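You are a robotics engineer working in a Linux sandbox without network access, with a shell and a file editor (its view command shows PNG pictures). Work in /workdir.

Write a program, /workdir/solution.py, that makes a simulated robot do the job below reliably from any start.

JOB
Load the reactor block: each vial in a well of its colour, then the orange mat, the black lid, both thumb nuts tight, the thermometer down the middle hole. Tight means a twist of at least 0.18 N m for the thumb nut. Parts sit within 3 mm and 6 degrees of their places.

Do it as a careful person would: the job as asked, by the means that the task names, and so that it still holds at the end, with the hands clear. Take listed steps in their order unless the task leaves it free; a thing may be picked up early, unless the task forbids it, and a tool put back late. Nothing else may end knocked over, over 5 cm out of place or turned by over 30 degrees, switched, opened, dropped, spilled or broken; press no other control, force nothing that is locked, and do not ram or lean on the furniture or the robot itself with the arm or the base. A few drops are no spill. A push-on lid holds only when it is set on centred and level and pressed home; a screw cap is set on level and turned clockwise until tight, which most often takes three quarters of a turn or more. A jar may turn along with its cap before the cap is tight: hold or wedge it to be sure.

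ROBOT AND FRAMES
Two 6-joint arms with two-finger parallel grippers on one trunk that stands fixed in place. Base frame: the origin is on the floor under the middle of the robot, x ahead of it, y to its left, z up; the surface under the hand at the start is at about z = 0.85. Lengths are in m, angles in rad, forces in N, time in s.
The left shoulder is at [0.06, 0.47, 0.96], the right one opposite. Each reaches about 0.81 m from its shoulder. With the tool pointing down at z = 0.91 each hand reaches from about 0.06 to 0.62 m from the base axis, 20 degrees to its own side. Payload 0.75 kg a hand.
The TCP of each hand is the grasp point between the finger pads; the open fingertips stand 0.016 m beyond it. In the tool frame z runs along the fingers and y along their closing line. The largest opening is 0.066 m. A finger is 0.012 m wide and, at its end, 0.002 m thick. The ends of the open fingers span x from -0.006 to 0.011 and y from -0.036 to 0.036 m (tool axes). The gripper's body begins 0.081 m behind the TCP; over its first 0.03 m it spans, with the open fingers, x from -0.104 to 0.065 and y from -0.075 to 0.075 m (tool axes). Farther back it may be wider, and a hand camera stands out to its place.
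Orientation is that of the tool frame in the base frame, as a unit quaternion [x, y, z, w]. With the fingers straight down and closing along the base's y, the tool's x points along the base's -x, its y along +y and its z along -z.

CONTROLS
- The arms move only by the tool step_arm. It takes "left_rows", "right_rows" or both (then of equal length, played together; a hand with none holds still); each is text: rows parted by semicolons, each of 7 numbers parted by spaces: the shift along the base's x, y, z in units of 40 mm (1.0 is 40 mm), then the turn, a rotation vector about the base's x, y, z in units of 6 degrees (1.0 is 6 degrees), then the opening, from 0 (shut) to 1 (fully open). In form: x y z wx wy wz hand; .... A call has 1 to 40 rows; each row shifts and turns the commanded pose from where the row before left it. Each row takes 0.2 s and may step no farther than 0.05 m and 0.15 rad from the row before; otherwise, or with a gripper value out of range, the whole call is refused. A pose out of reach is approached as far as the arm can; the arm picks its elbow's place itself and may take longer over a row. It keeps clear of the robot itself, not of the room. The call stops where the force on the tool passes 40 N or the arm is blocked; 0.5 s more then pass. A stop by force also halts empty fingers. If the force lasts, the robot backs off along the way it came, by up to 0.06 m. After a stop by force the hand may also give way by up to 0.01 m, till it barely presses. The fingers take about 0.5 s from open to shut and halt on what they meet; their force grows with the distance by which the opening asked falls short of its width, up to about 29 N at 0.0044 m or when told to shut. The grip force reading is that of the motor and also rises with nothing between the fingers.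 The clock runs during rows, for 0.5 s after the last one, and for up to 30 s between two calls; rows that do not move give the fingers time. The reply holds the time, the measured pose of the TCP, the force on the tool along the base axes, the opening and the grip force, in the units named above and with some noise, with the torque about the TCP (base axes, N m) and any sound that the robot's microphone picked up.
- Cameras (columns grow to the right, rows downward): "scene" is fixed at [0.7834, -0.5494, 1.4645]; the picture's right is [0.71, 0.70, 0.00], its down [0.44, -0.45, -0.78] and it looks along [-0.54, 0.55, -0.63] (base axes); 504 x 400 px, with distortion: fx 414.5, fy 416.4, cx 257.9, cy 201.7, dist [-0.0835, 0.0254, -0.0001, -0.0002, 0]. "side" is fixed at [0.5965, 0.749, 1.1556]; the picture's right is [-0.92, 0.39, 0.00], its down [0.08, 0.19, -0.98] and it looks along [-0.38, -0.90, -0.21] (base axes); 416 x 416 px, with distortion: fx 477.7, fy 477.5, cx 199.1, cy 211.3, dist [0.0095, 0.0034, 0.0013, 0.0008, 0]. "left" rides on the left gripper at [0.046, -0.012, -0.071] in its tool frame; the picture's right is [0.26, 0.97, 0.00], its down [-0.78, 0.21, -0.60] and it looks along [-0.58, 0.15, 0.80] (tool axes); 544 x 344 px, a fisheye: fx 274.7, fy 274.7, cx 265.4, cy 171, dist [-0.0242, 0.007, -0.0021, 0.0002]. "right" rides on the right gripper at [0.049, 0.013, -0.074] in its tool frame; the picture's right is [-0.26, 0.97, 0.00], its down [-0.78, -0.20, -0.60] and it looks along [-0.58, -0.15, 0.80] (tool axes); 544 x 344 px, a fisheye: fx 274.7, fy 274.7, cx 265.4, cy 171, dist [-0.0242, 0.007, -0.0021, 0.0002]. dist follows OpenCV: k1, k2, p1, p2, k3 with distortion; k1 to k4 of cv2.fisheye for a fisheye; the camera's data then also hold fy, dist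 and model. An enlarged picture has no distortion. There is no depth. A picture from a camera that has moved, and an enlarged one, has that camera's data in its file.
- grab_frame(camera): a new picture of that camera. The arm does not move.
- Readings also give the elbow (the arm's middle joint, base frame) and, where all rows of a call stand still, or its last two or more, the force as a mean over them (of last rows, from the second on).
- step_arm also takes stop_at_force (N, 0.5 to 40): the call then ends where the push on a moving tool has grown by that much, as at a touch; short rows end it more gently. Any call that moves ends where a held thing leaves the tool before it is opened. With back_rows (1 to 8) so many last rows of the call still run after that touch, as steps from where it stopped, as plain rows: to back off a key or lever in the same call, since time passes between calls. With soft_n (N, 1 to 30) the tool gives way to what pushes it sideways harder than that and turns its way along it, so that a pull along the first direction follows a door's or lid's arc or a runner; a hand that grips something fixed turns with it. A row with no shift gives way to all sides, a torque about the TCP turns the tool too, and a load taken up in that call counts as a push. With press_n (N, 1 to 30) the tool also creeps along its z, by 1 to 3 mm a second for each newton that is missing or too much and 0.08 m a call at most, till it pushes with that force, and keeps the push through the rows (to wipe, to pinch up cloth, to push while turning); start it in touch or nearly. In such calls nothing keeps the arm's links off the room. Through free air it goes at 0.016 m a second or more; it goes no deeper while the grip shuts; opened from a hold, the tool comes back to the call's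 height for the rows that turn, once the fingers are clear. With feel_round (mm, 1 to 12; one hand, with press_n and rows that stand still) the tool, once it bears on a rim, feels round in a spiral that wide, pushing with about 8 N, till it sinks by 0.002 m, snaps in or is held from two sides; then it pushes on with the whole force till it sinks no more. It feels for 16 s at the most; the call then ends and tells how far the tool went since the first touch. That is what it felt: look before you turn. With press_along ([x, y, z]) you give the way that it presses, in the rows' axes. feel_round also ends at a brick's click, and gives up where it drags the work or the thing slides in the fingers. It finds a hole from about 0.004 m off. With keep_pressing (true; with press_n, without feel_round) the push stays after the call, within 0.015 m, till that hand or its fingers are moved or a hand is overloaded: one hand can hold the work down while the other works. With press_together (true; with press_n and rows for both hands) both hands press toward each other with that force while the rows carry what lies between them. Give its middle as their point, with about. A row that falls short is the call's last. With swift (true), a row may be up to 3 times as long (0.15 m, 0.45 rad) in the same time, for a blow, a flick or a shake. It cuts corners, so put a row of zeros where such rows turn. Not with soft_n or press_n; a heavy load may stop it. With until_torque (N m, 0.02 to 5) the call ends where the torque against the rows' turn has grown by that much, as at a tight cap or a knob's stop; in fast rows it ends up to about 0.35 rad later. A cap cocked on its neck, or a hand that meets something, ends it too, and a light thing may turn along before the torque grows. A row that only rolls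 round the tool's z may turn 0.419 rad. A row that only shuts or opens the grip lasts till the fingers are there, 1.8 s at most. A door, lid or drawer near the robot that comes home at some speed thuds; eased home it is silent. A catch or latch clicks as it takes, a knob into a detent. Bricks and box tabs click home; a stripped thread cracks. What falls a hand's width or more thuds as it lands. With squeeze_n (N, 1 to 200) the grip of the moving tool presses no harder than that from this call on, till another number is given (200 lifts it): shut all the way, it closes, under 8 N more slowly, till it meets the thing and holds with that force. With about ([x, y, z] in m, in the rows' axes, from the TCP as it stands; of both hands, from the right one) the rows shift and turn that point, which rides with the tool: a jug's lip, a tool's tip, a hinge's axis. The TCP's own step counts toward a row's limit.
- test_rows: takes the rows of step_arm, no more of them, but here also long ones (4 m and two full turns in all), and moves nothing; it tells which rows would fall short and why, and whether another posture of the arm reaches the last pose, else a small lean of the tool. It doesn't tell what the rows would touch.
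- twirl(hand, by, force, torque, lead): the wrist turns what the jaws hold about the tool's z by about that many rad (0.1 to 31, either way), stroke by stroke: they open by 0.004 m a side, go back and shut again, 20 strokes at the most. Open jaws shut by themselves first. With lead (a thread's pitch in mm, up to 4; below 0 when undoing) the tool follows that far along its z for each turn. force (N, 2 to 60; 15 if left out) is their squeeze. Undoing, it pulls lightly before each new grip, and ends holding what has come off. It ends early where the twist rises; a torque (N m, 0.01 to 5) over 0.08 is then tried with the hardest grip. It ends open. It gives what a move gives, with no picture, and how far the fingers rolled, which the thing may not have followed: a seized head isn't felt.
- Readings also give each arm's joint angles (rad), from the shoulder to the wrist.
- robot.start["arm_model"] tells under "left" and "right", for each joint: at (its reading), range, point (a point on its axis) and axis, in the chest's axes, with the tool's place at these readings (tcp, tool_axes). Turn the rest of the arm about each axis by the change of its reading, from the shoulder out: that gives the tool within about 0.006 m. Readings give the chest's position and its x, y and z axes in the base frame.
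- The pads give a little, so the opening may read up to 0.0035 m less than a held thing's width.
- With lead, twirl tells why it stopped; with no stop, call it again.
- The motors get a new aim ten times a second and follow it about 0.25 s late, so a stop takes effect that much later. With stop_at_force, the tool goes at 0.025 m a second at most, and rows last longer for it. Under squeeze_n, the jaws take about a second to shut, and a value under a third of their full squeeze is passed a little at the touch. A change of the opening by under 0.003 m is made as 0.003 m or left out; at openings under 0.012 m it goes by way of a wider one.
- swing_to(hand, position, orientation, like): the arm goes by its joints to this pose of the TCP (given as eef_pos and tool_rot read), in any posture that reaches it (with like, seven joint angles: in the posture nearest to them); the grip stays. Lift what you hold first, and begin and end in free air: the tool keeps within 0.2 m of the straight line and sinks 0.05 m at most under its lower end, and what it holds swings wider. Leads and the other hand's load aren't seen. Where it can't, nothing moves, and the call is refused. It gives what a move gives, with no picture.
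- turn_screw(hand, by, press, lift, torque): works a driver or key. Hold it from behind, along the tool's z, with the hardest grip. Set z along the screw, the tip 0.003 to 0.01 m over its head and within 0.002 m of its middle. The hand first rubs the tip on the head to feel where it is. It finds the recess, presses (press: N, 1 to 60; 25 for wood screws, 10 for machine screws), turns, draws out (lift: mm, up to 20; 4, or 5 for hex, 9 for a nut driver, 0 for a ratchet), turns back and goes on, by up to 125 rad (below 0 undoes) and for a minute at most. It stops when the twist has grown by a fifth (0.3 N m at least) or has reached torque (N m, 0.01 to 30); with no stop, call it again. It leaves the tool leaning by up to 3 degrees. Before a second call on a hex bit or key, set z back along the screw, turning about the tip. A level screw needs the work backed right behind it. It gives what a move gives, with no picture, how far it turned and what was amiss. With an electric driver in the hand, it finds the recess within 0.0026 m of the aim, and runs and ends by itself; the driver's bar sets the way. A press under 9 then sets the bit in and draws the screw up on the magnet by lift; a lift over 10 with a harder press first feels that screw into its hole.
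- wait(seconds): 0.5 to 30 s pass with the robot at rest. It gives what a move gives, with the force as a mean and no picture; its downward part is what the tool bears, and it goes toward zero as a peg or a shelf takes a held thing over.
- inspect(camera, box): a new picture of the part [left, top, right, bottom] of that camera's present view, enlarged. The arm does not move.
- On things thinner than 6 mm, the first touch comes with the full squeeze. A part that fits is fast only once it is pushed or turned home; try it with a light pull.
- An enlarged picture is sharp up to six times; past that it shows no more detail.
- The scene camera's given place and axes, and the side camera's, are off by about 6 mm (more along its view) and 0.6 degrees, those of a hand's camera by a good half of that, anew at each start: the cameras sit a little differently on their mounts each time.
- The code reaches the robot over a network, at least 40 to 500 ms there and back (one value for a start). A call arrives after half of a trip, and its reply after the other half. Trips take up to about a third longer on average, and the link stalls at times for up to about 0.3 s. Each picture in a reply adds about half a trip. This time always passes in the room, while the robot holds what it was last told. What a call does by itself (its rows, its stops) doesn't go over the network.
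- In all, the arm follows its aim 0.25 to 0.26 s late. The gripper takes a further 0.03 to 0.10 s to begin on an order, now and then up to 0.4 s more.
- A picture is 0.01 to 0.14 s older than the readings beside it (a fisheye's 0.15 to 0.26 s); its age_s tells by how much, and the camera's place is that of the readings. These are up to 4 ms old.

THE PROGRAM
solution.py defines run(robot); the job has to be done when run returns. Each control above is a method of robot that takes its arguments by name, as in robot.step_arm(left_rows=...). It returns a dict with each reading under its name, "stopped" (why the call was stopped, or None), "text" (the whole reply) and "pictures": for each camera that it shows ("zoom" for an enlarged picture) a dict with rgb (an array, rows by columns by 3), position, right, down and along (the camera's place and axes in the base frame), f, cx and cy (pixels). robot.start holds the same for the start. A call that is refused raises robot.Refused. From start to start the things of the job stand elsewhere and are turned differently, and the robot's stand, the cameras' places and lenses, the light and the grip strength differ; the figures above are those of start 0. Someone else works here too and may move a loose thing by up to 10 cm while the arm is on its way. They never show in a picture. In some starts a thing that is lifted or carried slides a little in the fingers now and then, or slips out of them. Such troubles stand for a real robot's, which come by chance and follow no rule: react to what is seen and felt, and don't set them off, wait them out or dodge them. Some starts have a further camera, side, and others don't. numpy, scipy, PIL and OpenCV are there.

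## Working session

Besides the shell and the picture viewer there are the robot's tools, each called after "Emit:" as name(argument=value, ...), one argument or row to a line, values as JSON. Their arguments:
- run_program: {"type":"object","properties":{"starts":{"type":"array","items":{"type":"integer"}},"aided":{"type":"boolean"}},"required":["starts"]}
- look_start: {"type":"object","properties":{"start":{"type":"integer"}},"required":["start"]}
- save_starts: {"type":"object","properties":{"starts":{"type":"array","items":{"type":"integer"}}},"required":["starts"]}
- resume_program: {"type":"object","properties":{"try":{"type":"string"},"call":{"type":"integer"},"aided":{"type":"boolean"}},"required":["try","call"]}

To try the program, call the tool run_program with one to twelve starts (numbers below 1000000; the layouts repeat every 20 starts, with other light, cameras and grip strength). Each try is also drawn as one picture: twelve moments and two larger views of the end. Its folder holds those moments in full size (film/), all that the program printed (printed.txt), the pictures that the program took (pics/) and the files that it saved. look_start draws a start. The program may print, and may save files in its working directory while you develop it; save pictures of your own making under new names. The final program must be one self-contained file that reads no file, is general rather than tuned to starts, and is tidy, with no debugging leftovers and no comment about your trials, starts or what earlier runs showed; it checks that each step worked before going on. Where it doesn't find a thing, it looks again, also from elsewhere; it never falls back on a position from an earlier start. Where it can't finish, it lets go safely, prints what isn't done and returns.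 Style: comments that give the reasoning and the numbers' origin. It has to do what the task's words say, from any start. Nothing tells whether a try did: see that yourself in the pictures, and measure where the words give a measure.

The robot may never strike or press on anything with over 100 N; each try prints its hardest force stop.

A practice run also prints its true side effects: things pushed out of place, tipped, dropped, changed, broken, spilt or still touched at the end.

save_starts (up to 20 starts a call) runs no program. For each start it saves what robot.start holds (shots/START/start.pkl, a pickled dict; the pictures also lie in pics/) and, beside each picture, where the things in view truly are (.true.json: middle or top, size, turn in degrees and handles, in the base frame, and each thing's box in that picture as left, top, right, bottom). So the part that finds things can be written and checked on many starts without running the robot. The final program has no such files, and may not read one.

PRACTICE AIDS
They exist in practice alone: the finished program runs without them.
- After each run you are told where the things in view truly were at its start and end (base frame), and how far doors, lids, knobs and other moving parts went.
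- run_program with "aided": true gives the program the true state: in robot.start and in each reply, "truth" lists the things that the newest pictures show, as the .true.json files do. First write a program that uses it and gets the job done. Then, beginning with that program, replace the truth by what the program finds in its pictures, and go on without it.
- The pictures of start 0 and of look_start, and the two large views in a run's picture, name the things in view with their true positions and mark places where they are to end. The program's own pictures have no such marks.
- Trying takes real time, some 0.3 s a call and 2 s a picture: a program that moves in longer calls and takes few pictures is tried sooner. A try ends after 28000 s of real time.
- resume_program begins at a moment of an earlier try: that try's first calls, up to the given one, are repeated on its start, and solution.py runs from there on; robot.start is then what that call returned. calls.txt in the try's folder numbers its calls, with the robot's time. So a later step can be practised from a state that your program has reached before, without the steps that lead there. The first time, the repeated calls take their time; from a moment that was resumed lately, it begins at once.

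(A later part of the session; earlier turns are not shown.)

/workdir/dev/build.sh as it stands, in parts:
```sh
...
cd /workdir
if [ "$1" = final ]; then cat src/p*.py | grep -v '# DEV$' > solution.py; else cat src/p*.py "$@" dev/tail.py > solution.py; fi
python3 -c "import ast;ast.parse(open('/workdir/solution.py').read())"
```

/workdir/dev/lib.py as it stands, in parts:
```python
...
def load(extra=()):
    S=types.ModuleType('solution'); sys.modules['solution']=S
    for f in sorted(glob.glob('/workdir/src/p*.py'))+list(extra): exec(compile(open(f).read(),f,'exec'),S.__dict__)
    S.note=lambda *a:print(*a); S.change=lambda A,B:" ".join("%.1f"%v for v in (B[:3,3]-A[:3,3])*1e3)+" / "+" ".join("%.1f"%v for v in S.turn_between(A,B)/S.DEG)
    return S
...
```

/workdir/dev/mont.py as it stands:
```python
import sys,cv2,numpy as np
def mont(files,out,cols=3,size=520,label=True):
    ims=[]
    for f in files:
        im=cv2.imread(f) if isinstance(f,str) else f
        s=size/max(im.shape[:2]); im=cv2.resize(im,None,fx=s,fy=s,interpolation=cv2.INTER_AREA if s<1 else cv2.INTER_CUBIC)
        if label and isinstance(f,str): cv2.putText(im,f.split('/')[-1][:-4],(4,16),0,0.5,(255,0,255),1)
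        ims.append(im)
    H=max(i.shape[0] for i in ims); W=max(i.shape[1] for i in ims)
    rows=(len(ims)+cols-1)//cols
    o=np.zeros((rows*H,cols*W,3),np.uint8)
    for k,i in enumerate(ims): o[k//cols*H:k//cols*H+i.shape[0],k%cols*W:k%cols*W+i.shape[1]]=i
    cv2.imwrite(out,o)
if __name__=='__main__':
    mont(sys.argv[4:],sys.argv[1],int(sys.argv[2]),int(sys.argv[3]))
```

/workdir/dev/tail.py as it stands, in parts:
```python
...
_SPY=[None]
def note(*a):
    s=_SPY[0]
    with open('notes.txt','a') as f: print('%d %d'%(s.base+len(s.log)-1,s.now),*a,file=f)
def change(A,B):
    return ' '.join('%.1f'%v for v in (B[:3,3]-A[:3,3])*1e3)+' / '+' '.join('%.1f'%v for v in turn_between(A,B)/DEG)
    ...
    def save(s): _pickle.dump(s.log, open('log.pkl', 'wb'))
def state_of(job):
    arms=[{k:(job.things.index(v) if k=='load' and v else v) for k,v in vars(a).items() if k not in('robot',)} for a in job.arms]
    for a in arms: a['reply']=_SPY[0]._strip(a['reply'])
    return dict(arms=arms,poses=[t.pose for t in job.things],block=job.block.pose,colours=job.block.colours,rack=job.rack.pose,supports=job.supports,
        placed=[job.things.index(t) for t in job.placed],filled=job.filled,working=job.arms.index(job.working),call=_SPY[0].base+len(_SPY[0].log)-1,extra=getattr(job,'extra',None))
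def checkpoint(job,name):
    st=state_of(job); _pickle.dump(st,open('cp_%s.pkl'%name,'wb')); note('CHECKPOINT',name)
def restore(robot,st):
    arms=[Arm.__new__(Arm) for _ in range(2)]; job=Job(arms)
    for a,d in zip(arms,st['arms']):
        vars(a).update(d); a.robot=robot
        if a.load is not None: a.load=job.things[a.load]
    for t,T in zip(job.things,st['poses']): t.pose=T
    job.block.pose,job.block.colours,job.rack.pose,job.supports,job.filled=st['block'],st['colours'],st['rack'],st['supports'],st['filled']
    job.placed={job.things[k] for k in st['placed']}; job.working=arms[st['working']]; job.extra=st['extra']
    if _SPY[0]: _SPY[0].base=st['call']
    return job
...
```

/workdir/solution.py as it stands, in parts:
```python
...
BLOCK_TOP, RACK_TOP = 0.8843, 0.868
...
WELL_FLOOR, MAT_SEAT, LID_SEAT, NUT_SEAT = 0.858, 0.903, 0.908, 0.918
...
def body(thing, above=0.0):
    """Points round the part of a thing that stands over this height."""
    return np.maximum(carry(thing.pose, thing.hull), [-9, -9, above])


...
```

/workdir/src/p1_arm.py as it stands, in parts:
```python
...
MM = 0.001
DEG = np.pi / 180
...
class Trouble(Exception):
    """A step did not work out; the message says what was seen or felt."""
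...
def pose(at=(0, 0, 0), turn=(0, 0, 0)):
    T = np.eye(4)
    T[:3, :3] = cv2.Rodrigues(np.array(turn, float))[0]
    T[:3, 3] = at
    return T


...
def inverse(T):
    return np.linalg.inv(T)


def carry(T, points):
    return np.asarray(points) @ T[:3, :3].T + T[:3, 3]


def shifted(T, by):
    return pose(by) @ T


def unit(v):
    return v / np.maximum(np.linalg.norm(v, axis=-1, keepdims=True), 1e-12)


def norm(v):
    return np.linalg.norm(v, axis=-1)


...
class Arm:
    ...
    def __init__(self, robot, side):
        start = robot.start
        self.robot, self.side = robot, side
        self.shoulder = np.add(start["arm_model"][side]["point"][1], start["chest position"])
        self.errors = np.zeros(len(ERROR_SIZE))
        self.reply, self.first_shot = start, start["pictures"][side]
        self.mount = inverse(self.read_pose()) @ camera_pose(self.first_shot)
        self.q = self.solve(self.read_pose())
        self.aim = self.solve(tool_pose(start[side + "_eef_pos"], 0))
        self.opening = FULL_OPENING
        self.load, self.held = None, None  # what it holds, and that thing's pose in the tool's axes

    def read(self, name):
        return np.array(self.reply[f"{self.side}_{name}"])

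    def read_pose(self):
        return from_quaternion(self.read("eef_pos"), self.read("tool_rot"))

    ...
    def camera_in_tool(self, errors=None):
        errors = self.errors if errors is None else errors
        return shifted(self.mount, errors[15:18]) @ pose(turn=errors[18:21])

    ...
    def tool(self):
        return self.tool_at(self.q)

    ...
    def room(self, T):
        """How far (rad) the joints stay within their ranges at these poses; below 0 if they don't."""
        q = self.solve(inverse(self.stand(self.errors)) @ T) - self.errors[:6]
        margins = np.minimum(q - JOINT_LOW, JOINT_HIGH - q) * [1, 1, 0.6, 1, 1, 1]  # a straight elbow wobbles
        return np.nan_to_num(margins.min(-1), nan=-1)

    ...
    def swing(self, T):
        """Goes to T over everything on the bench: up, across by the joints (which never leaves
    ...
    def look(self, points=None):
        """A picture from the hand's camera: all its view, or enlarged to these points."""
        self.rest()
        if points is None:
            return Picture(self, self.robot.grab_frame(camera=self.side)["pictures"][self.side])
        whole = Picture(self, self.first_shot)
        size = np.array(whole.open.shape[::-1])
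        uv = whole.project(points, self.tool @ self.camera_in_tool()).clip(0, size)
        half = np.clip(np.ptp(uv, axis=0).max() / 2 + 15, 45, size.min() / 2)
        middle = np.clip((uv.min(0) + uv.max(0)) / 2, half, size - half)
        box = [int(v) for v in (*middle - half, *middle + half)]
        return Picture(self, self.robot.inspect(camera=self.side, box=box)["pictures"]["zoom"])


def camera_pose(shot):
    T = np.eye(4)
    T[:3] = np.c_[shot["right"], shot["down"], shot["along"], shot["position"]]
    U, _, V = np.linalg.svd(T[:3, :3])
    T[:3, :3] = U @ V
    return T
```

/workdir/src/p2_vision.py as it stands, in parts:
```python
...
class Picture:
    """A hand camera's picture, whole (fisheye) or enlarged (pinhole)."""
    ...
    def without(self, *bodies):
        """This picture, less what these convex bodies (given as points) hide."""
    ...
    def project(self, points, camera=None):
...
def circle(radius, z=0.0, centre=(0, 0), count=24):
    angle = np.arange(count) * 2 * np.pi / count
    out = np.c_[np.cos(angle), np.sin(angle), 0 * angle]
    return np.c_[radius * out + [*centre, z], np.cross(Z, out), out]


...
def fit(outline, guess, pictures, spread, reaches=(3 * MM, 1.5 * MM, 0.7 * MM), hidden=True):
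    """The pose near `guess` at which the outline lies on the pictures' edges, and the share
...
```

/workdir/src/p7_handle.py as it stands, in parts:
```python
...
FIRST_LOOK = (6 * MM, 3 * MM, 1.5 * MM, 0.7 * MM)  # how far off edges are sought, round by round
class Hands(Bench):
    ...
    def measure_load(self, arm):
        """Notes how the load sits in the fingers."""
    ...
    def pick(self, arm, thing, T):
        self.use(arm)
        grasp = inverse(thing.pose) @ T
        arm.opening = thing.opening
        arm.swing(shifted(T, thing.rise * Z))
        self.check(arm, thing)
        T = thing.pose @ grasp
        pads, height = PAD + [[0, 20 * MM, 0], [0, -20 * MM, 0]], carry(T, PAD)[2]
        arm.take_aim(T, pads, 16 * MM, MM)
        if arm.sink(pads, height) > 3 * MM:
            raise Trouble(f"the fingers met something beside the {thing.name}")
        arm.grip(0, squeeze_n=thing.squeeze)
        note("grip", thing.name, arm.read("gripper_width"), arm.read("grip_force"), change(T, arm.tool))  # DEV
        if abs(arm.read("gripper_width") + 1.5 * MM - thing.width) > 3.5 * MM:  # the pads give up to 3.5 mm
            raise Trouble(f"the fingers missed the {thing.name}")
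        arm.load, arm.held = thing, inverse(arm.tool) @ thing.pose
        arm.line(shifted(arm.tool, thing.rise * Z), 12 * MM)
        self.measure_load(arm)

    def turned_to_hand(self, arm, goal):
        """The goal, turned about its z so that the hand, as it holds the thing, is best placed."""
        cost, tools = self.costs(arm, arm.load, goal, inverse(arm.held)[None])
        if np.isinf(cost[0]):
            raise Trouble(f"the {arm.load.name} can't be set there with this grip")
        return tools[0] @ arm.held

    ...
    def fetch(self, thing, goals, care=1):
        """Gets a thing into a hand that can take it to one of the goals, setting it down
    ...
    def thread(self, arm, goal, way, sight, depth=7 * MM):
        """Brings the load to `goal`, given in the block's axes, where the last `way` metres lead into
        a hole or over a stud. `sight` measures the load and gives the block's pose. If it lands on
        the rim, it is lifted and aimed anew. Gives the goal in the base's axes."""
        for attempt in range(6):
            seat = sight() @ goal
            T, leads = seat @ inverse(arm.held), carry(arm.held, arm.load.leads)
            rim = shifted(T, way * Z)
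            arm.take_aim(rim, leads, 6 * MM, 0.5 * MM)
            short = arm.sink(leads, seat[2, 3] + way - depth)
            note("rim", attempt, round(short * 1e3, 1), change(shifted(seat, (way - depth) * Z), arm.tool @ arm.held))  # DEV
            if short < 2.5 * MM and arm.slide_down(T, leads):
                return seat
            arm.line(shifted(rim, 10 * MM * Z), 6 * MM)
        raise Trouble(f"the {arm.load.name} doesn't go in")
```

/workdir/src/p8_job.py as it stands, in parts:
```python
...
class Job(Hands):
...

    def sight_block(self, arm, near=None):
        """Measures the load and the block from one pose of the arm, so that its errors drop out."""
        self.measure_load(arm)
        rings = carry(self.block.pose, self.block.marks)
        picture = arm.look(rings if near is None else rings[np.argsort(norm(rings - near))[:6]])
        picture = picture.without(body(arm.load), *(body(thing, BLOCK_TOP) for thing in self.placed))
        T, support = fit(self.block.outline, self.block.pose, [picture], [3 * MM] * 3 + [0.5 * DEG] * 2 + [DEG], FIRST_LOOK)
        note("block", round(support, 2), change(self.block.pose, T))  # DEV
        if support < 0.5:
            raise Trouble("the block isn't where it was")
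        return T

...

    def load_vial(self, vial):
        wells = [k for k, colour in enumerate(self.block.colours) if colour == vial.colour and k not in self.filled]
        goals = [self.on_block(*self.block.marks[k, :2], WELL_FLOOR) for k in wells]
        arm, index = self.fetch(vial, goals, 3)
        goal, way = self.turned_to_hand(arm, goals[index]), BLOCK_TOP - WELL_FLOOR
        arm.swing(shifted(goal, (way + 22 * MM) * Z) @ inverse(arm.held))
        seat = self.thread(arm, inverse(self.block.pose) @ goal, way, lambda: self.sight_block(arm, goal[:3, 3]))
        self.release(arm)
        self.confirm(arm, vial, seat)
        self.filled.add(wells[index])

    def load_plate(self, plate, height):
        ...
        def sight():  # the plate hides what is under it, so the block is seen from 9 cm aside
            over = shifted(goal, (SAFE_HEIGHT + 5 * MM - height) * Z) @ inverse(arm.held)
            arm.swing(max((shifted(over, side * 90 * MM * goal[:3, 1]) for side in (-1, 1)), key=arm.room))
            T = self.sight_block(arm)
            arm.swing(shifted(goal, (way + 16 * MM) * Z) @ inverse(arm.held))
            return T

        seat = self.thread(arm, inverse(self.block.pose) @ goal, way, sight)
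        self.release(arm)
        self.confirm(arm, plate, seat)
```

```bash
cd /workdir; grep -h confirm runs/018_start*/notes.txt | grep -E '^[0-9]' | cut -d' ' -f3-; for s in 46 58; do grep -E ' rim ' runs/018_start$s/notes.txt | cut -d' ' -f4-8 | tr '\n' '|'; echo; grep -c ' aim ' runs/018_start$s/notes.txt; done; python3 dev/mont.py v/a.png 4 400 $(ls runs/018_start40/pics/*zoom.png | tail -1) $(ls runs/018_start63/pics/*zoom.png | tail -1) $(ls runs/018_start46/pics/*zoom.png | tail -3) $(ls runs/018_start58/pics/*zoom.png | tail -3)
```

```text
confirm purple vial 0.91 0.0 -0.1 -0.2 / 0.2 0.1 0.0
confirm red vial 0.8 -0.4 -0.3 -5.2 / 0.3 -0.5 0.0
confirm red vial 0.95 -0.1 0.1 0.3 / -0.2 -0.2 -0.0
confirm green vial 1.0 -0.1 0.2 0.3 / -0.2 0.0 -0.0
confirm blue vial 1.0 -0.1 0.1 0.7 / -0.1 -0.1 -0.0
confirm purple vial 0.64 -0.4 0.3 -0.7 / -0.3 -0.7 -0.0
confirm red vial 1.0 0.1 -0.0 0.8 / 0.1 0.1 0.0
confirm yellow vial 0.96 0.0 -0.1 0.9 / -0.0 0.1 0.0
confirm purple vial 0.86 -0.1 0.1 -1.6 / -0.2 -0.1 -0.0
confirm blue vial 0.96 -0.1 -0.0 0.4 / 0.1 -0.1 0.0
confirm yellow vial 1.0 -0.1 0.2 1.3 / -0.3 -0.1 -0.0
confirm green vial 0.95 -0.0 -0.0 0.1 / 0.0 -0.0 -0.0
confirm orange mat 0.9 -0.4 0.1 -0.7 / -0.0 -0.1 -0.0
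confirm red vial 1.0 -0.0 -0.1 0.5 / 0.1 0.0 0.0
confirm blue vial 0.81 -0.0 -0.3 0.1 / 0.4 -0.0 0.0
confirm blue vial 1.0 0.0 0.0 -0.0 / -0.0 0.1 0.0
confirm purple vial 0.95 -0.0 -0.2 0.9 / 0.2 -0.1 -0.0
confirm yellow vial 1.0 0.2 0.2 0.6 / -0.2 0.2 -0.0
confirm yellow vial 1.0 0.0 0.1 0.8 / -0.1 0.1 -0.0
confirm red vial 1.0 0.0 0.1 1.0 / -0.1 0.1 -0.0
confirm green vial 0.96 0.0 -0.1 1.6 / 0.0 0.0 0.0
confirm green vial 1.0 -0.6 -0.1 -0.2 / -0.0 -0.7 -0.0
confirm purple vial 1.0 -0.1 -0.1 0.9 / 0.0 -0.1 -0.0
confirm orange mat 0.82 -0.3 -0.2 -0.5 / 0.0 0.1 -0.1
confirm purple vial 0.86 0.3 -0.3 -1.2 / 0.5 0.3 0.0
confirm red vial 0.6 -0.1 0.3 6.4 / -0.3 -0.1 -0.0
0 -0.1 -0.4 0.5 -0.1|0 -2.7 0.1 0.1 -2.7|0 -1.9 0.0 0.4 -1.9|0 1.0 -1.0 0.8 1.0|0 -0.8 -0.5 -1.2 -0.8|0 2.7 0.3 0.5 2.7|1 1.4 0.1 0.1 1.4|0 -0.7 -0.6 0.1 -0.7|0 -0.5 0.2 -0.5 -0.5|0 1.3 -0.3 -0.6 1.3|0 0.2 -0.4 -0.3 0.2|0 0.7 -0.4 -0.0 0.7|
91
0 -4.6 -0.9 -0.7 -4.6|0 1.8 0.2 0.1 1.8|0 -0.2 0.2 0.5 -0.2|0 -0.4 -0.2 0.1 -0.4|0 -0.9 -1.3 -1.5 -0.9|0 -0.9 -2.0 -1.3 -0.9|0 2.7 0.0 -0.2 4.4|1 2.1 -0.6 -1.1 2.1|0 0.8 -0.2 0.1 0.8|0 2.7 0.5 0.1 2.8|1 3.3 0.8 -0.1 3.3|2 -0.6 0.8 0.5 -0.6|0 0.7 1.0 -0.2 0.7|0 -1.7 -0.5 -0.1 -1.7|
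106
```

View /workdir/v/a.png

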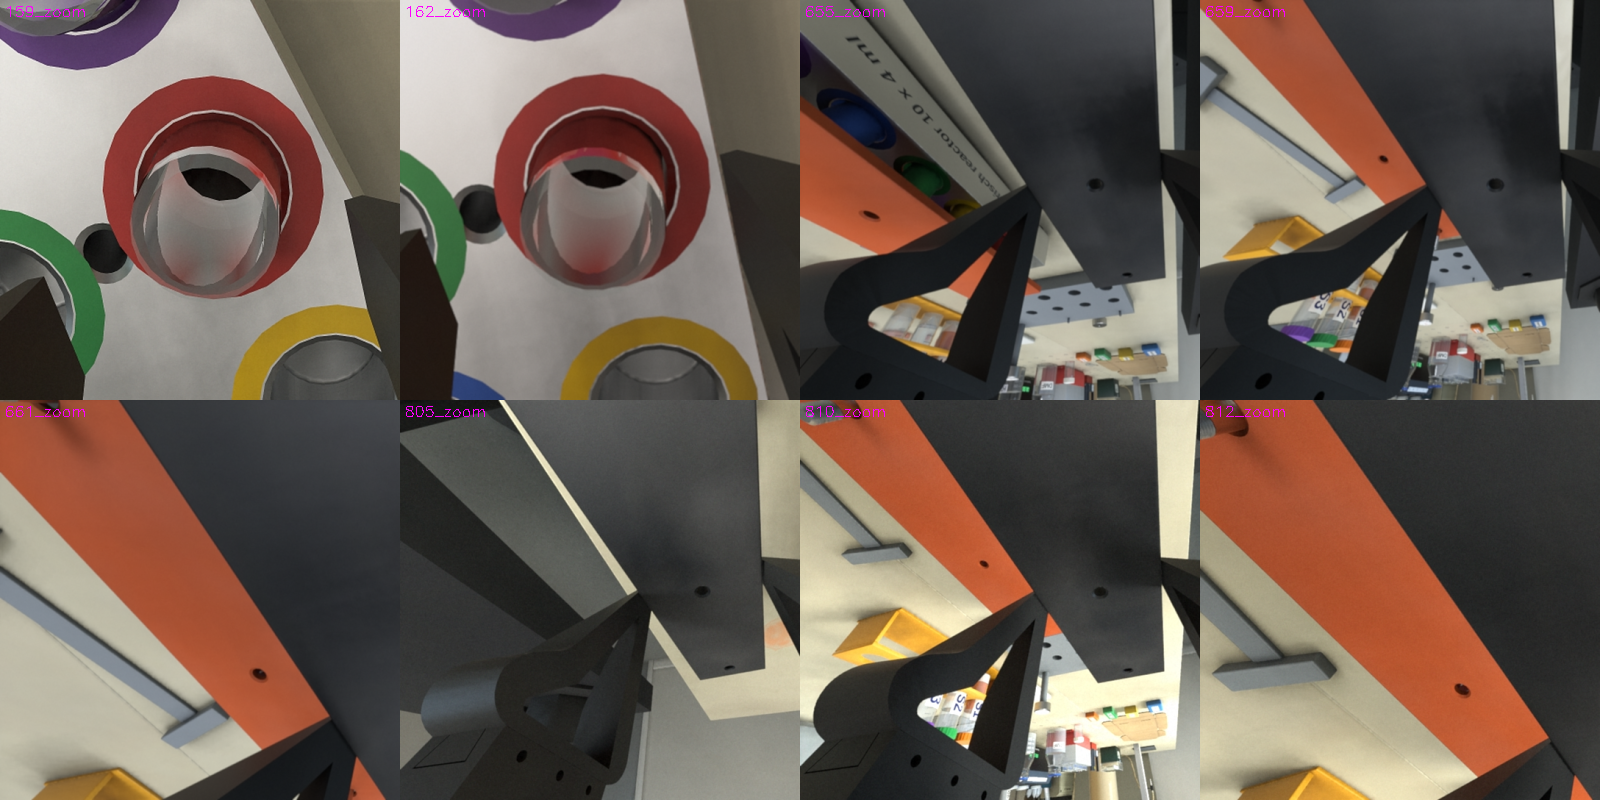

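```bash
cd /workdir; for s in 46 58; do echo == $s; grep -E '^[0-9]+ [0-9]+ (block|route)' runs/018_start$s/notes.txt | cut -d' ' -f3- | cut -c1-100; done; grep -A40 'route orange' runs/018_start58/notes.txt | grep -E '^[0-9]' | grep -v ' aim '
```

```text
== 46
route red vial left to goal cost 5.1 0.3 0.8 lean [10, 10]
block 0.99 -0.3 0.6 1.0 / 0.0 -0.1 0.1
route green vial left to goal cost 6.8 0.7 2.2 lean [20, 20]
block 0.94 0.5 0.2 1.0 / 0.2 -0.2 0.3
route blue vial left to goal cost 5.9 0.2 1.7 lean [10, 10]
block 0.98 0.1 0.5 0.9 / 0.2 -0.1 0.1
route purple vial left to goal cost 6.6 0.2 2.4 lean [10, 10]
block 0.99 -0.5 0.8 1.0 / 0.0 0.0 0.0
route red vial left to [0.316 0.025 0.85 ] cost 10.4 0.0 0.1 lean [0, 0]
route red vial right to goal cost 6.3 0.5 1.8 lean [10, 10]
block 0.99 -0.5 0.6 1.2 / 0.0 -0.2 0.0
route yellow vial left to goal cost 6.3 0.2 2.1 lean [10, 10]
block 0.99 0.0 0.7 1.1 / 0.1 -0.2 0.1
block 0.99 -0.0 0.7 1.0 / 0.1 -0.1 0.1
route purple vial left to [ 0.315 -0.025  0.85 ] cost 8.7 0.2 0.4 lean [10, 10]
route purple vial right to goal cost 4.1 0.1 0.1 lean [1, 0]
block 1.0 -0.9 0.3 1.0 / -0.0 -0.1 -0.0
route blue vial left to goal cost 8.7 0.7 4.1 lean [20, 20]
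block 0.96 -0.2 0.7 0.9 / 0.1 -0.2 0.2
route yellow vial left to [ 0.315 -0.025  0.85 ] cost 9.6 0.2 0.4 lean [10, 10]
route yellow vial right to goal cost 5.0 0.1 0.9 lean [0, 0]
block 1.0 -0.3 -0.0 0.9 / 0.1 -0.1 0.0
route green vial left to [ 0.315 -0.025  0.85 ] cost 10.0 0.2 0.4 lean [10, 10]
route green vial right to goal cost 5.4 0.1 1.4 lean [1, 0]
block 1.0 -0.3 0.5 1.1 / 0.0 0.0 -0.0
route orange mat left to goal cost 11.1 3.5 3.7 lean [25, 25]
block 1.0 -0.2 0.6 1.0 / 0.1 0.0 0.1
route black lid right to goal cost 5.8 0.2 1.6 lean [10, 10]
block 0.0 0.0 0.0 0.0 / 0.0 0.0 0.0
== 58
route red vial right to goal cost 6.8 0.7 2.1 lean [20, 20]
block 0.86 0.5 0.1 0.1 / -0.0 -0.0 0.0
route blue vial right to goal cost 7.2 1.2 2.0 lean [20, 20]
block 1.0 -0.3 0.2 -0.2 / -0.1 -0.0 0.1
route blue vial right to goal cost 11.7 3.2 4.5 lean [30, 30]
block 0.98 -0.0 0.2 0.6 / 0.1 0.0 0.1
route purple vial left to [ 0.379 -0.026  0.85 ] cost 10.2 0.2 1.2 lean [10, 10]
route purple vial right to goal cost 4.9 0.5 0.3 lean [0, 0]
block 1.0 -0.2 0.5 -0.1 / 0.2 0.0 0.1
route yellow vial left to [0.359 0.054 0.85 ] cost 10.9 0.0 0.0 lean [0, 0]
route yellow vial right to goal cost 6.9 0.8 2.1 lean [20, 20]
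block 0.87 0.1 0.1 0.4 / 0.1 -0.1 0.0
route yellow vial left to [ 0.379 -0.026  0.85 ] cost 11.9 0.9 0.7 lean [20, 20]
route yellow vial right to goal cost 6.3 0.2 2.2 lean [10, 10]
block 0.98 0.1 0.3 -0.2 / 0.1 -0.1 0.1
route red vial left to [0.359 0.054 0.85 ] cost 12.2 0.0 0.0 lean [0, 0]
route red vial right to goal cost 8.2 0.9 3.3 lean [20, 20]
block 0.91 -0.1 0.5 0.1 / 0.1 -0.3 0.1
block 0.88 -0.0 0.4 0.2 / 0.1 -0.3 0.1
route green vial left to [ 0.379 -0.026  0.85 ] cost 11.5 0.2 1.2 lean [10, 10]
route green vial right to goal cost 6.2 0.2 2.0 lean [10, 10]
block 0.93 0.2 0.3 -0.4 / 0.1 -0.0 0.1
route green vial left to [ 0.379 -0.026  0.85 ] cost 11.5 0.2 1.2 lean [10, 10]
route green vial right to goal cost 6.2 0.2 2.0 lean [10, 10]
block 0.98 -0.0 0.3 -0.1 / 0.1 0.0 0.1
block 0.99 0.0 0.4 -0.1 / 0.1 0.0 0.1
block 1.0 0.2 0.2 0.1 / 0.1 0.0 0.1
route purple vial left to [0.359 0.054 0.85 ] cost 14.2 0.0 0.0 lean [0, 0]
route purple vial right to goal cost 10.2 0.8 5.4 lean [20, 20]
block 0.9 -0.3 -0.3 -0.1 / 0.2 -0.2 -0.2
route orange mat right to goal cost 11.3 5.1 2.2 lean [25, 25]
block 0.99 -1.0 0.6 0.0 / 0.2 0.1 -0.2
route black lid right to goal cost 8.0 0.4 3.6 lean [15, 15]
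block 0.0 0.0 0.0 0.0 / 0.0 0.0 0.0
686 1358 route orange mat right to goal cost 11.3 5.1 2.2 lean [25, 25]
697 1376 check orange mat 0.92 -0.3 0.8 -0.9 / 0.2 0.1 0.5
703 1390 grip orange mat 0.0577 20.5 0.9 -0.2 -0.9 / -0.1 0.2 -0.2
707 1395 load orange mat 0.87 -0.6 -0.9 0.5 / 0.1 -0.1 0.2 pad [ 0.8 -0.1 -0.7]
711 1402 load orange mat 0.9 -0.6 -0.2 0.6 / 0.4 0.1 -0.1 pad [ 1.6 -0.3 -0.4]
713 1404 block 0.99 -1.0 0.6 0.0 / 0.2 0.1 -0.2
721 1423   nudge 3.2 -1.7
721 1423 rim 0 -1.7 -0.5 -0.1 -1.7 / -0.3 1.1 0.1
722 1425   slide 14 -1.1 -0.4 0.0 -1.1 / 0.1 -0.2 -0.1
724 1429   nudge 1.9 1.6
724 1429   slide 7 1.6 -0.3 -0.1 1.6 / 0.0 0.2 -0.1
725 1431   slide 0 0.5 -0.2 -0.1 0.5 / 0.0 0.1 -0.2
729 1436 confirm orange mat 0.82 -0.3 -0.2 -0.5 / 0.0 0.1 -0.1
729 1436 CHECKPOINT mat
729 1436 route black lid right to goal cost 8.0 0.4 3.6 lean [15, 15]
735 1450 check black lid 0.99 0.2 -0.8 -1.1 / 0.3 -0.0 0.3
739 1460 grip black lid 0.0578 33.0 0.4 1.1 0.4 / 0.2 -0.1 -0.1
742 1464 load black lid 0.96 -1.0 0.4 0.3 / -0.0 0.3 0.0 pad [-2.2  0.1  5.5]
747 1476 load black lid 0.96 -0.2 -0.0 0.1 / 0.0 0.1 0.0 pad [-2.4  0.2  5.6]
749 1477 block 0.0 0.0 0.0 0.0 / 0.0 0.0 0.0
749 1477 Traceback (most recent call last):
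```

```bash
cd /workdir; python3 - <<'EOF'
s=open('src/p2_vision.py').read()
open('src/p2_vision.py','w').write(s)
s=open('src/p1_arm.py').read()
s=s.replace("""        whole = Picture(self, self.first_shot)
        size = np.array(whole.open.shape[::-1])
        uv = whole.project(points, self.tool @ self.camera_in_tool()).clip(0, size)
""","""        size = np.array(self.first_picture.open.shape[::-1])
        uv = self.first_picture.project(points, self.tool @ self.camera_in_tool()).clip(0, size)
""")
s=s.replace("""        self.reply, self.first_shot = start, start["pictures"][side]
        self.mount = inverse(self.read_pose()) @ camera_pose(self.first_shot)
""","""        self.reply = start
        self.mount = inverse(self.read_pose()) @ camera_pose(start["pictures"][side])
        self.first_picture = Picture(self, start["pictures"][side])
""")
open('src/p1_arm.py','w').write(s)

s=open('src/p8_job.py').read()
a=s.index("    def sight_block("); b=s.index("    def load_vial(")
s=s[:a]+'''    def move_block(self, move):
        for thing in (self.block, *self.placed):
            thing.pose = move @ thing.pose

    def sight_block(self, arm, near=None):
        """Notes where the block is, by its rings or by the plate that covers them. Seen from the
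        same pose of the arm as the load, the arm's errors drop out."""
        top = next((plate for plate in (self.lid, self.mat) if plate in self.placed), self.block)
        rings = carry(self.block.pose, self.block.marks)
        if top is self.block:
            picture = arm.look(rings if near is None else rings[np.argsort(norm(rings - near))[:6]])
        else:
            picture = arm.look(body(top) if near is None else near + circle(40 * MM)[:, :3])
        hiding = [thing for thing in (*self.placed, arm.load) if thing and (top is self.block or thing.pose[2, 3] > top.pose[2, 3])]
        picture = picture.without(*(body(thing, top.pose[2, 3]) for thing in hiding))
        T, support = fit(top.outline, top.pose, [picture], [3 * MM, 3 * MM, MM, 0.3 * DEG, 0.3 * DEG, DEG], FIRST_LOOK)
        note("block", round(support, 2), change(top.pose, T))  # DEV
        if support < 0.5:
            raise Trouble("the block isn't where it was")
        self.move_block(T @ inverse(top.pose))
        return picture

    def confirm(self, arm, thing, seat):
        """Checks that a thing that was let go sits in its place. The hole or the studs leave it
        little play sideways, so a slanting view tells its height well."""
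        thing.pose = seat
        back = shifted(arm.over(arm.tool), 40 * MM * unit(arm.tool[:3, 0] * [1, 1, 0]))
        if arm.room(back) > 0:
            arm.swing(back)
        doubt = [0.7 * MM, 0.7 * MM, 4 * MM, DEG, DEG, thing.doubt[5]]
        T, support = fit(thing.seated_outline, seat, [arm.look(body(thing, BLOCK_TOP))], doubt)
        note("confirm", thing.name, round(support, 2), change(seat, T))  # DEV
        if support < 0.5 or norm(T[:3, 3] - seat[:3, 3]) > 3 * MM:
            raise Trouble(f"the {thing.name} doesn't sit in its place")
        thing.pose = T
        self.placed.add(thing)

'''+s[b:]
s=s.replace("""        seat = self.thread(arm, inverse(self.block.pose) @ goal, way, lambda: self.sight_block(arm, goal[:3, 3]))
""","""        seat = self.thread(arm, goal, way, lambda: self.sight_block(arm, goal[:3, 3]))
""")
s=s.replace("""            T = self.sight_block(arm)
            arm.swing(shifted(goal, (way + 16 * MM) * Z) @ inverse(arm.held))
            return T

        seat = self.thread(arm, inverse(self.block.pose) @ goal, way, sight)
""","""            self.sight_block(arm)
            arm.swing(shifted(goal, (way + 16 * MM) * Z) @ inverse(arm.held))

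        seat = self.thread(arm, goal, way, sight)
""")
s=s.replace("""        top = next((plate""","""        self.measure_load(arm)
        top = next((plate""")
open('src/p8_job.py','w').write(s)

s=open('src/p7_handle.py').read()
s=s.replace('''        """Brings the load to `goal`, given in the block's axes, where the last `way` metres lead into
        a hole or over a stud. `sight` measures the load and gives the block's pose. If it lands on
        the rim, it is lifted and aimed anew. Gives the goal in the base's axes."""
        for attempt in range(6):
            seat = sight() @ goal
''','''        """Brings the load to `goal` on the block, where the last `way` metres lead into a hole or
        over a stud. `sight` measures the load and the block. If it lands on the rim, it is lifted
        and aimed anew. Gives the goal as it was last seen."""
        on_block = inverse(self.block.pose) @ goal
        for attempt in range(6):
            sight()
            seat = self.block.pose @ on_block
''')
open('src/p7_handle.py','w').write(s)

s=open('dev/tail.py').read()
s=s.replace("if k not in('robot',)}","if k not in('robot','first_picture')}")
s=s.replace("        if a.load is not None: a.load","""        if 'first_shot' in d: a.shot0=d['first_shot']
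        a.first_picture=Picture.__new__(Picture); sh=a.shot0
        vars(a.first_picture).update(f=sh['f'],middle=np.array([sh['cx'],sh['cy']]),lens=sh['dist'],open=np.ones((344,544)))
        if a.load is not None: a.load""")
s=s.replace("def state_of(job):\n","def state_of(job):\n    for a in job.arms:\n        if not hasattr(a,'shot0'): a.shot0=_SPY[0].log[0][2]['pictures'][a.side]\n")
s=s.replace("def restore(robot,st):\n","""def reply_key(r): return np.r_[r['left_eef_pos'],r['right_eef_pos']] if 'left_eef_pos' in r else np.tile(list(r['pictures'].values())[0]['position'],2)
def restore(robot,st=None):
    if st is None: st=min(STATES,key=lambda s:np.abs(s['key']-reply_key(robot.start)).sum())
""")
open('dev/tail.py','w').write(s)
EOF
cat > dev/mkres.py <<'EOF'
"""mkres.py RUN:CP,RUN:CP devfile... : builds solution.py with the checkpoint states embedded; prints the call numbers"""
import sys,pickle,base64,subprocess,zlib,numpy as np
sts=[]
for item in sys.argv[1].split(','):
    run,cp=item.split(':'); st=pickle.load(open(f'/workdir/runs/{run}/cp_{cp}.pkl','rb'))
    for a in st['arms']:
        if 'first_shot' in a: a['first_shot']={k:v for k,v in a['first_shot'].items() if k!='rgb'}
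    L=pickle.load(open(f'/workdir/runs/{run}/log.pkl','rb')); base=int(open(f'/workdir/runs/{run}/base.txt').read()) if __import__('os').path.exists(f'/workdir/runs/{run}/base.txt') else 0
    r=L[st['call']-base][2]
    st['key']=np.r_[r['left_eef_pos'],r['right_eef_pos']] if 'left_eef_pos' in r else np.tile(list(r['pictures'].values())[0]['position'],2)
    sts.append(st); print('resume',run,'call',st['call'])
open('/tmp/state.py','w').write('import pickle as _p,base64 as _b,zlib as _z\nSTATES=_p.loads(_z.decompress(_b.b64decode(%r)))\n'%base64.b64encode(zlib.compress(pickle.dumps(sts))))
subprocess.run(['/workdir/dev/build.sh','/tmp/state.py',*sys.argv[2:]],check=True)
EOF
sed -i "s/    if _SPY\[0\]: _SPY\[0\].base=st\['call'\]/    if _SPY[0]: _SPY[0].base=st['call']; open('base.txt','w').write(str(st['call']))/" dev/tail.py
cat > dev/g1.py <<'EOF'
def run(robot):
    job=restore(robot)
    arm=job.working
    for st in job.block.studs: arm.look(carry(job.block.pose,st+[[0,0,.02],[0,0,.05]]))
    job.load_plate(job.lid,LID_SEAT); checkpoint(job,'lid')
    arm=job.working
    for st in job.block.studs: arm.look(carry(job.block.pose,st+[[0,0,.03],[0,0,.05]]))
    nut=job.nuts[1]
    goals=[job.on_block(*st[:2],NUT_SEAT) for st in job.block.studs]
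    arm,k=job.fetch(nut,goals,3)
    goal=job.turned_to_hand(arm,goals[k])
    over=shifted(goal,.03*Z)@inverse(arm.held)
    arm.swing(shifted(over,-.03*unit(over[:3,0]*[1,1,0])))
    job.extra=dict(goal=goal,k=k); checkpoint(job,'nut')
    job.sight_block(arm,goal[:3,3]); arm.look(goal[:3,3]+[[0,0,0],[0,0,.02]]); arm.look()
EOF
python3 dev/mkres.py 018_start46:mat,018_start58:mat dev/g1.py
```

```text
resume 018_start46 call 587
resume 018_start58 call 729
```

Emit:
resume_program(
  try="018_start46",
  call=587,
)

```text
start 46: the program ran to its end; ended at 1015 s after 74 calls; force stops 0; side effects: rx nut2 is still touched; picture: runs/019_start46/film.png
truly, at the start (base frame, m): reactor block middle [0.366, -0.036, 0.891], turned -87.0 degrees; red vial middle [0.465, 0.091, 0.872], turned -174.0 degrees; yellow vial middle [0.297, 0.31, 0.872], turned -36.0 degrees; green vial middle [0.388, 0.109, 0.872], turned 31.0 degrees; blue vial middle [0.342, 0.113, 0.872], turned -160.0 degrees; purple vial middle [0.423, 0.12, 0.872], turned 77.0 degrees; blue vial middle [0.463, 0.301, 0.872], turned 2.0 degrees; purple vial middle [0.247, 0.297, 0.872], turned 72.0 degrees; red vial middle [0.253, 0.167, 0.872], turned 50.0 degrees; yellow vial middle [0.249, 0.213, 0.872], turned 82.0 degrees; green vial middle [0.408, 0.323, 0.872], turned 31.0 degrees; seal mat middle [0.486, -0.043, 0.862], turned -74.0 degrees; reactor lid middle [0.26, -0.017, 0.865], turned -91.0 degrees; thermometer middle [0.469, 0.247, 0.904], turned -90.0 degrees; thumb nut middle [0.264, 0.117, 0.858], turned 21.0 degrees; thumb nut middle [0.352, 0.312, 0.858], turned 144.0 degrees
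truly, at the end (base frame, m): reactor block middle [0.365, -0.037, 0.891], turned -87.0 degrees; red vial middle [0.346, 0.023, 0.88], turned 84.0 degrees; yellow vial middle [0.381, -0.066, 0.88], turned -19.0 degrees; green vial middle [0.349, -0.037, 0.88], turned -7.0 degrees; blue vial middle [0.377, 0.024, 0.88], turned -112.0 degrees; purple vial middle [0.379, -0.006, 0.88], turned 117.0 degrees; blue vial middle [0.351, -0.067, 0.88], turned -4.0 degrees; purple vial middle [0.352, -0.098, 0.88], turned 148.0 degrees; red vial middle [0.38, -0.036, 0.88], turned -32.0 degrees; yellow vial middle [0.348, -0.007, 0.88], turned 16.0 degrees; green vial middle [0.383, -0.096, 0.88], turned -143.0 degrees; seal mat middle [0.365, -0.036, 0.905], turned -87.0 degrees; reactor lid middle [0.364, -0.037, 0.913], turned -87.0 degrees; thermometer middle [0.469, 0.247, 0.904], turned -90.0 degrees; thumb nut middle [0.264, 0.117, 0.858], turned 21.0 degrees; thumb nut middle [0.353, 0.313, 0.887], turned 144.0 degrees
    ~~~~~~~~~^^^^^^^^^^^^^^^
  File "solution.py", line 1097, in pick
    self.measure_load(arm)
    ~~~~~~~~~~~~~~~~~^^^^^
  File "solution.py", line 1077, in measure_load
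    raise Trouble(f"the {thing.name} has shifted in the fingers")
<run_path>.Trouble: the thumb nut has shifted in the fingers
```

```bash
cd /workdir; grep -v ' aim ' runs/019_start46/notes.txt; python3 dev/mont.py v/a.png 4 400 $(ls runs/019_start46/pics/*.png | tail -16)
```

```text
591 915 route black lid right to goal cost 5.8 0.2 1.6 lean [10, 10]
597 930 check black lid 0.92 -0.5 0.8 -0.4 / -0.0 -0.0 -0.4
600 935   nudge 1.7 -2.0
601 937 grip black lid 0.058 30.1 -0.1 -0.7 -1.9 / -0.2 0.1 0.4
604 939 load black lid 0.91 -0.6 -0.0 0.3 / -0.0 0.1 0.1 pad [ 1.4 -0.2  3.3]
608 944 load black lid 0.91 0.1 -0.0 -0.0 / -0.2 0.0 0.0 pad [ 1.3 -0.2  3.3]
610 945 block 0.77 -1.6 0.8 -0.0 / 0.0 -0.0 -0.1
618 958   nudge 6.1 5.6
619 959 rim 0 5.6 0.3 0.7 5.7 / 0.3 0.4 0.2
624 964 load black lid 0.81 -0.2 -0.0 0.1 / 0.1 0.4 -0.1 pad [ 1.6 -0.2  3.4]
627 966 block 0.78 0.2 0.3 0.2 / 0.1 -0.1 0.1
636 981   nudge 5.5 -0.2
636 981 rim 1 -0.2 0.0 0.9 -0.2 / -0.4 0.4 -0.1
637 983   slide 9 -0.6 -0.0 0.9 -0.6 / 0.1 -0.0 -0.1
639 986   nudge 2.6 1.2
639 986   slide 0 1.2 -0.7 -0.4 1.2 / -0.0 0.1 0.1
646 994 confirm black lid 0.79 -0.7 -0.8 -0.7 / -0.1 0.0 0.4
646 994 CHECKPOINT lid
650 996 route thumb nut left to goal cost 4.6 0.0 0.5 lean [0, 0]
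655 1007 check thumb nut 0.6 1.9 0.2 -1.2 / 0.1 -0.2 -0.0
658 1012 grip thumb nut 0.0255 30.0 1.5 0.0 1.1 / -0.1 -0.2 -0.1
661 1014 load thumb nut 0.38 -6.2 2.0 4.5 / -4.5 -9.9 0.0 pad [-2.1 -0.8 15.2]
661 1014 Traceback (most recent call last):
  File "solution.py", line 1309, in run
    try: _run(spy)
         ~~~~^^^^^
  File "solution.py", line 1255, in run
    arm,k=job.fetch(nut,goals,3)
          ~~~~~~~~~^^^^^^^^^^^^^
  File "solution.py", line 1130, in fetch
    self.pick(arm, thing, T)
    ~~~~~~~~~^^^^^^^^^^^^^^^
  File "solution.py", line 1097, in pick
    self.measure_load(arm)
    ~~~~~~~~~~~~~~~~~^^^^^
  File "solution.py", line 1077, in measure_load
    raise Trouble(f"the {thing.name} has shifted in the fingers")
<run_path>.Trouble: the thumb nut has shifted in the fingers
```

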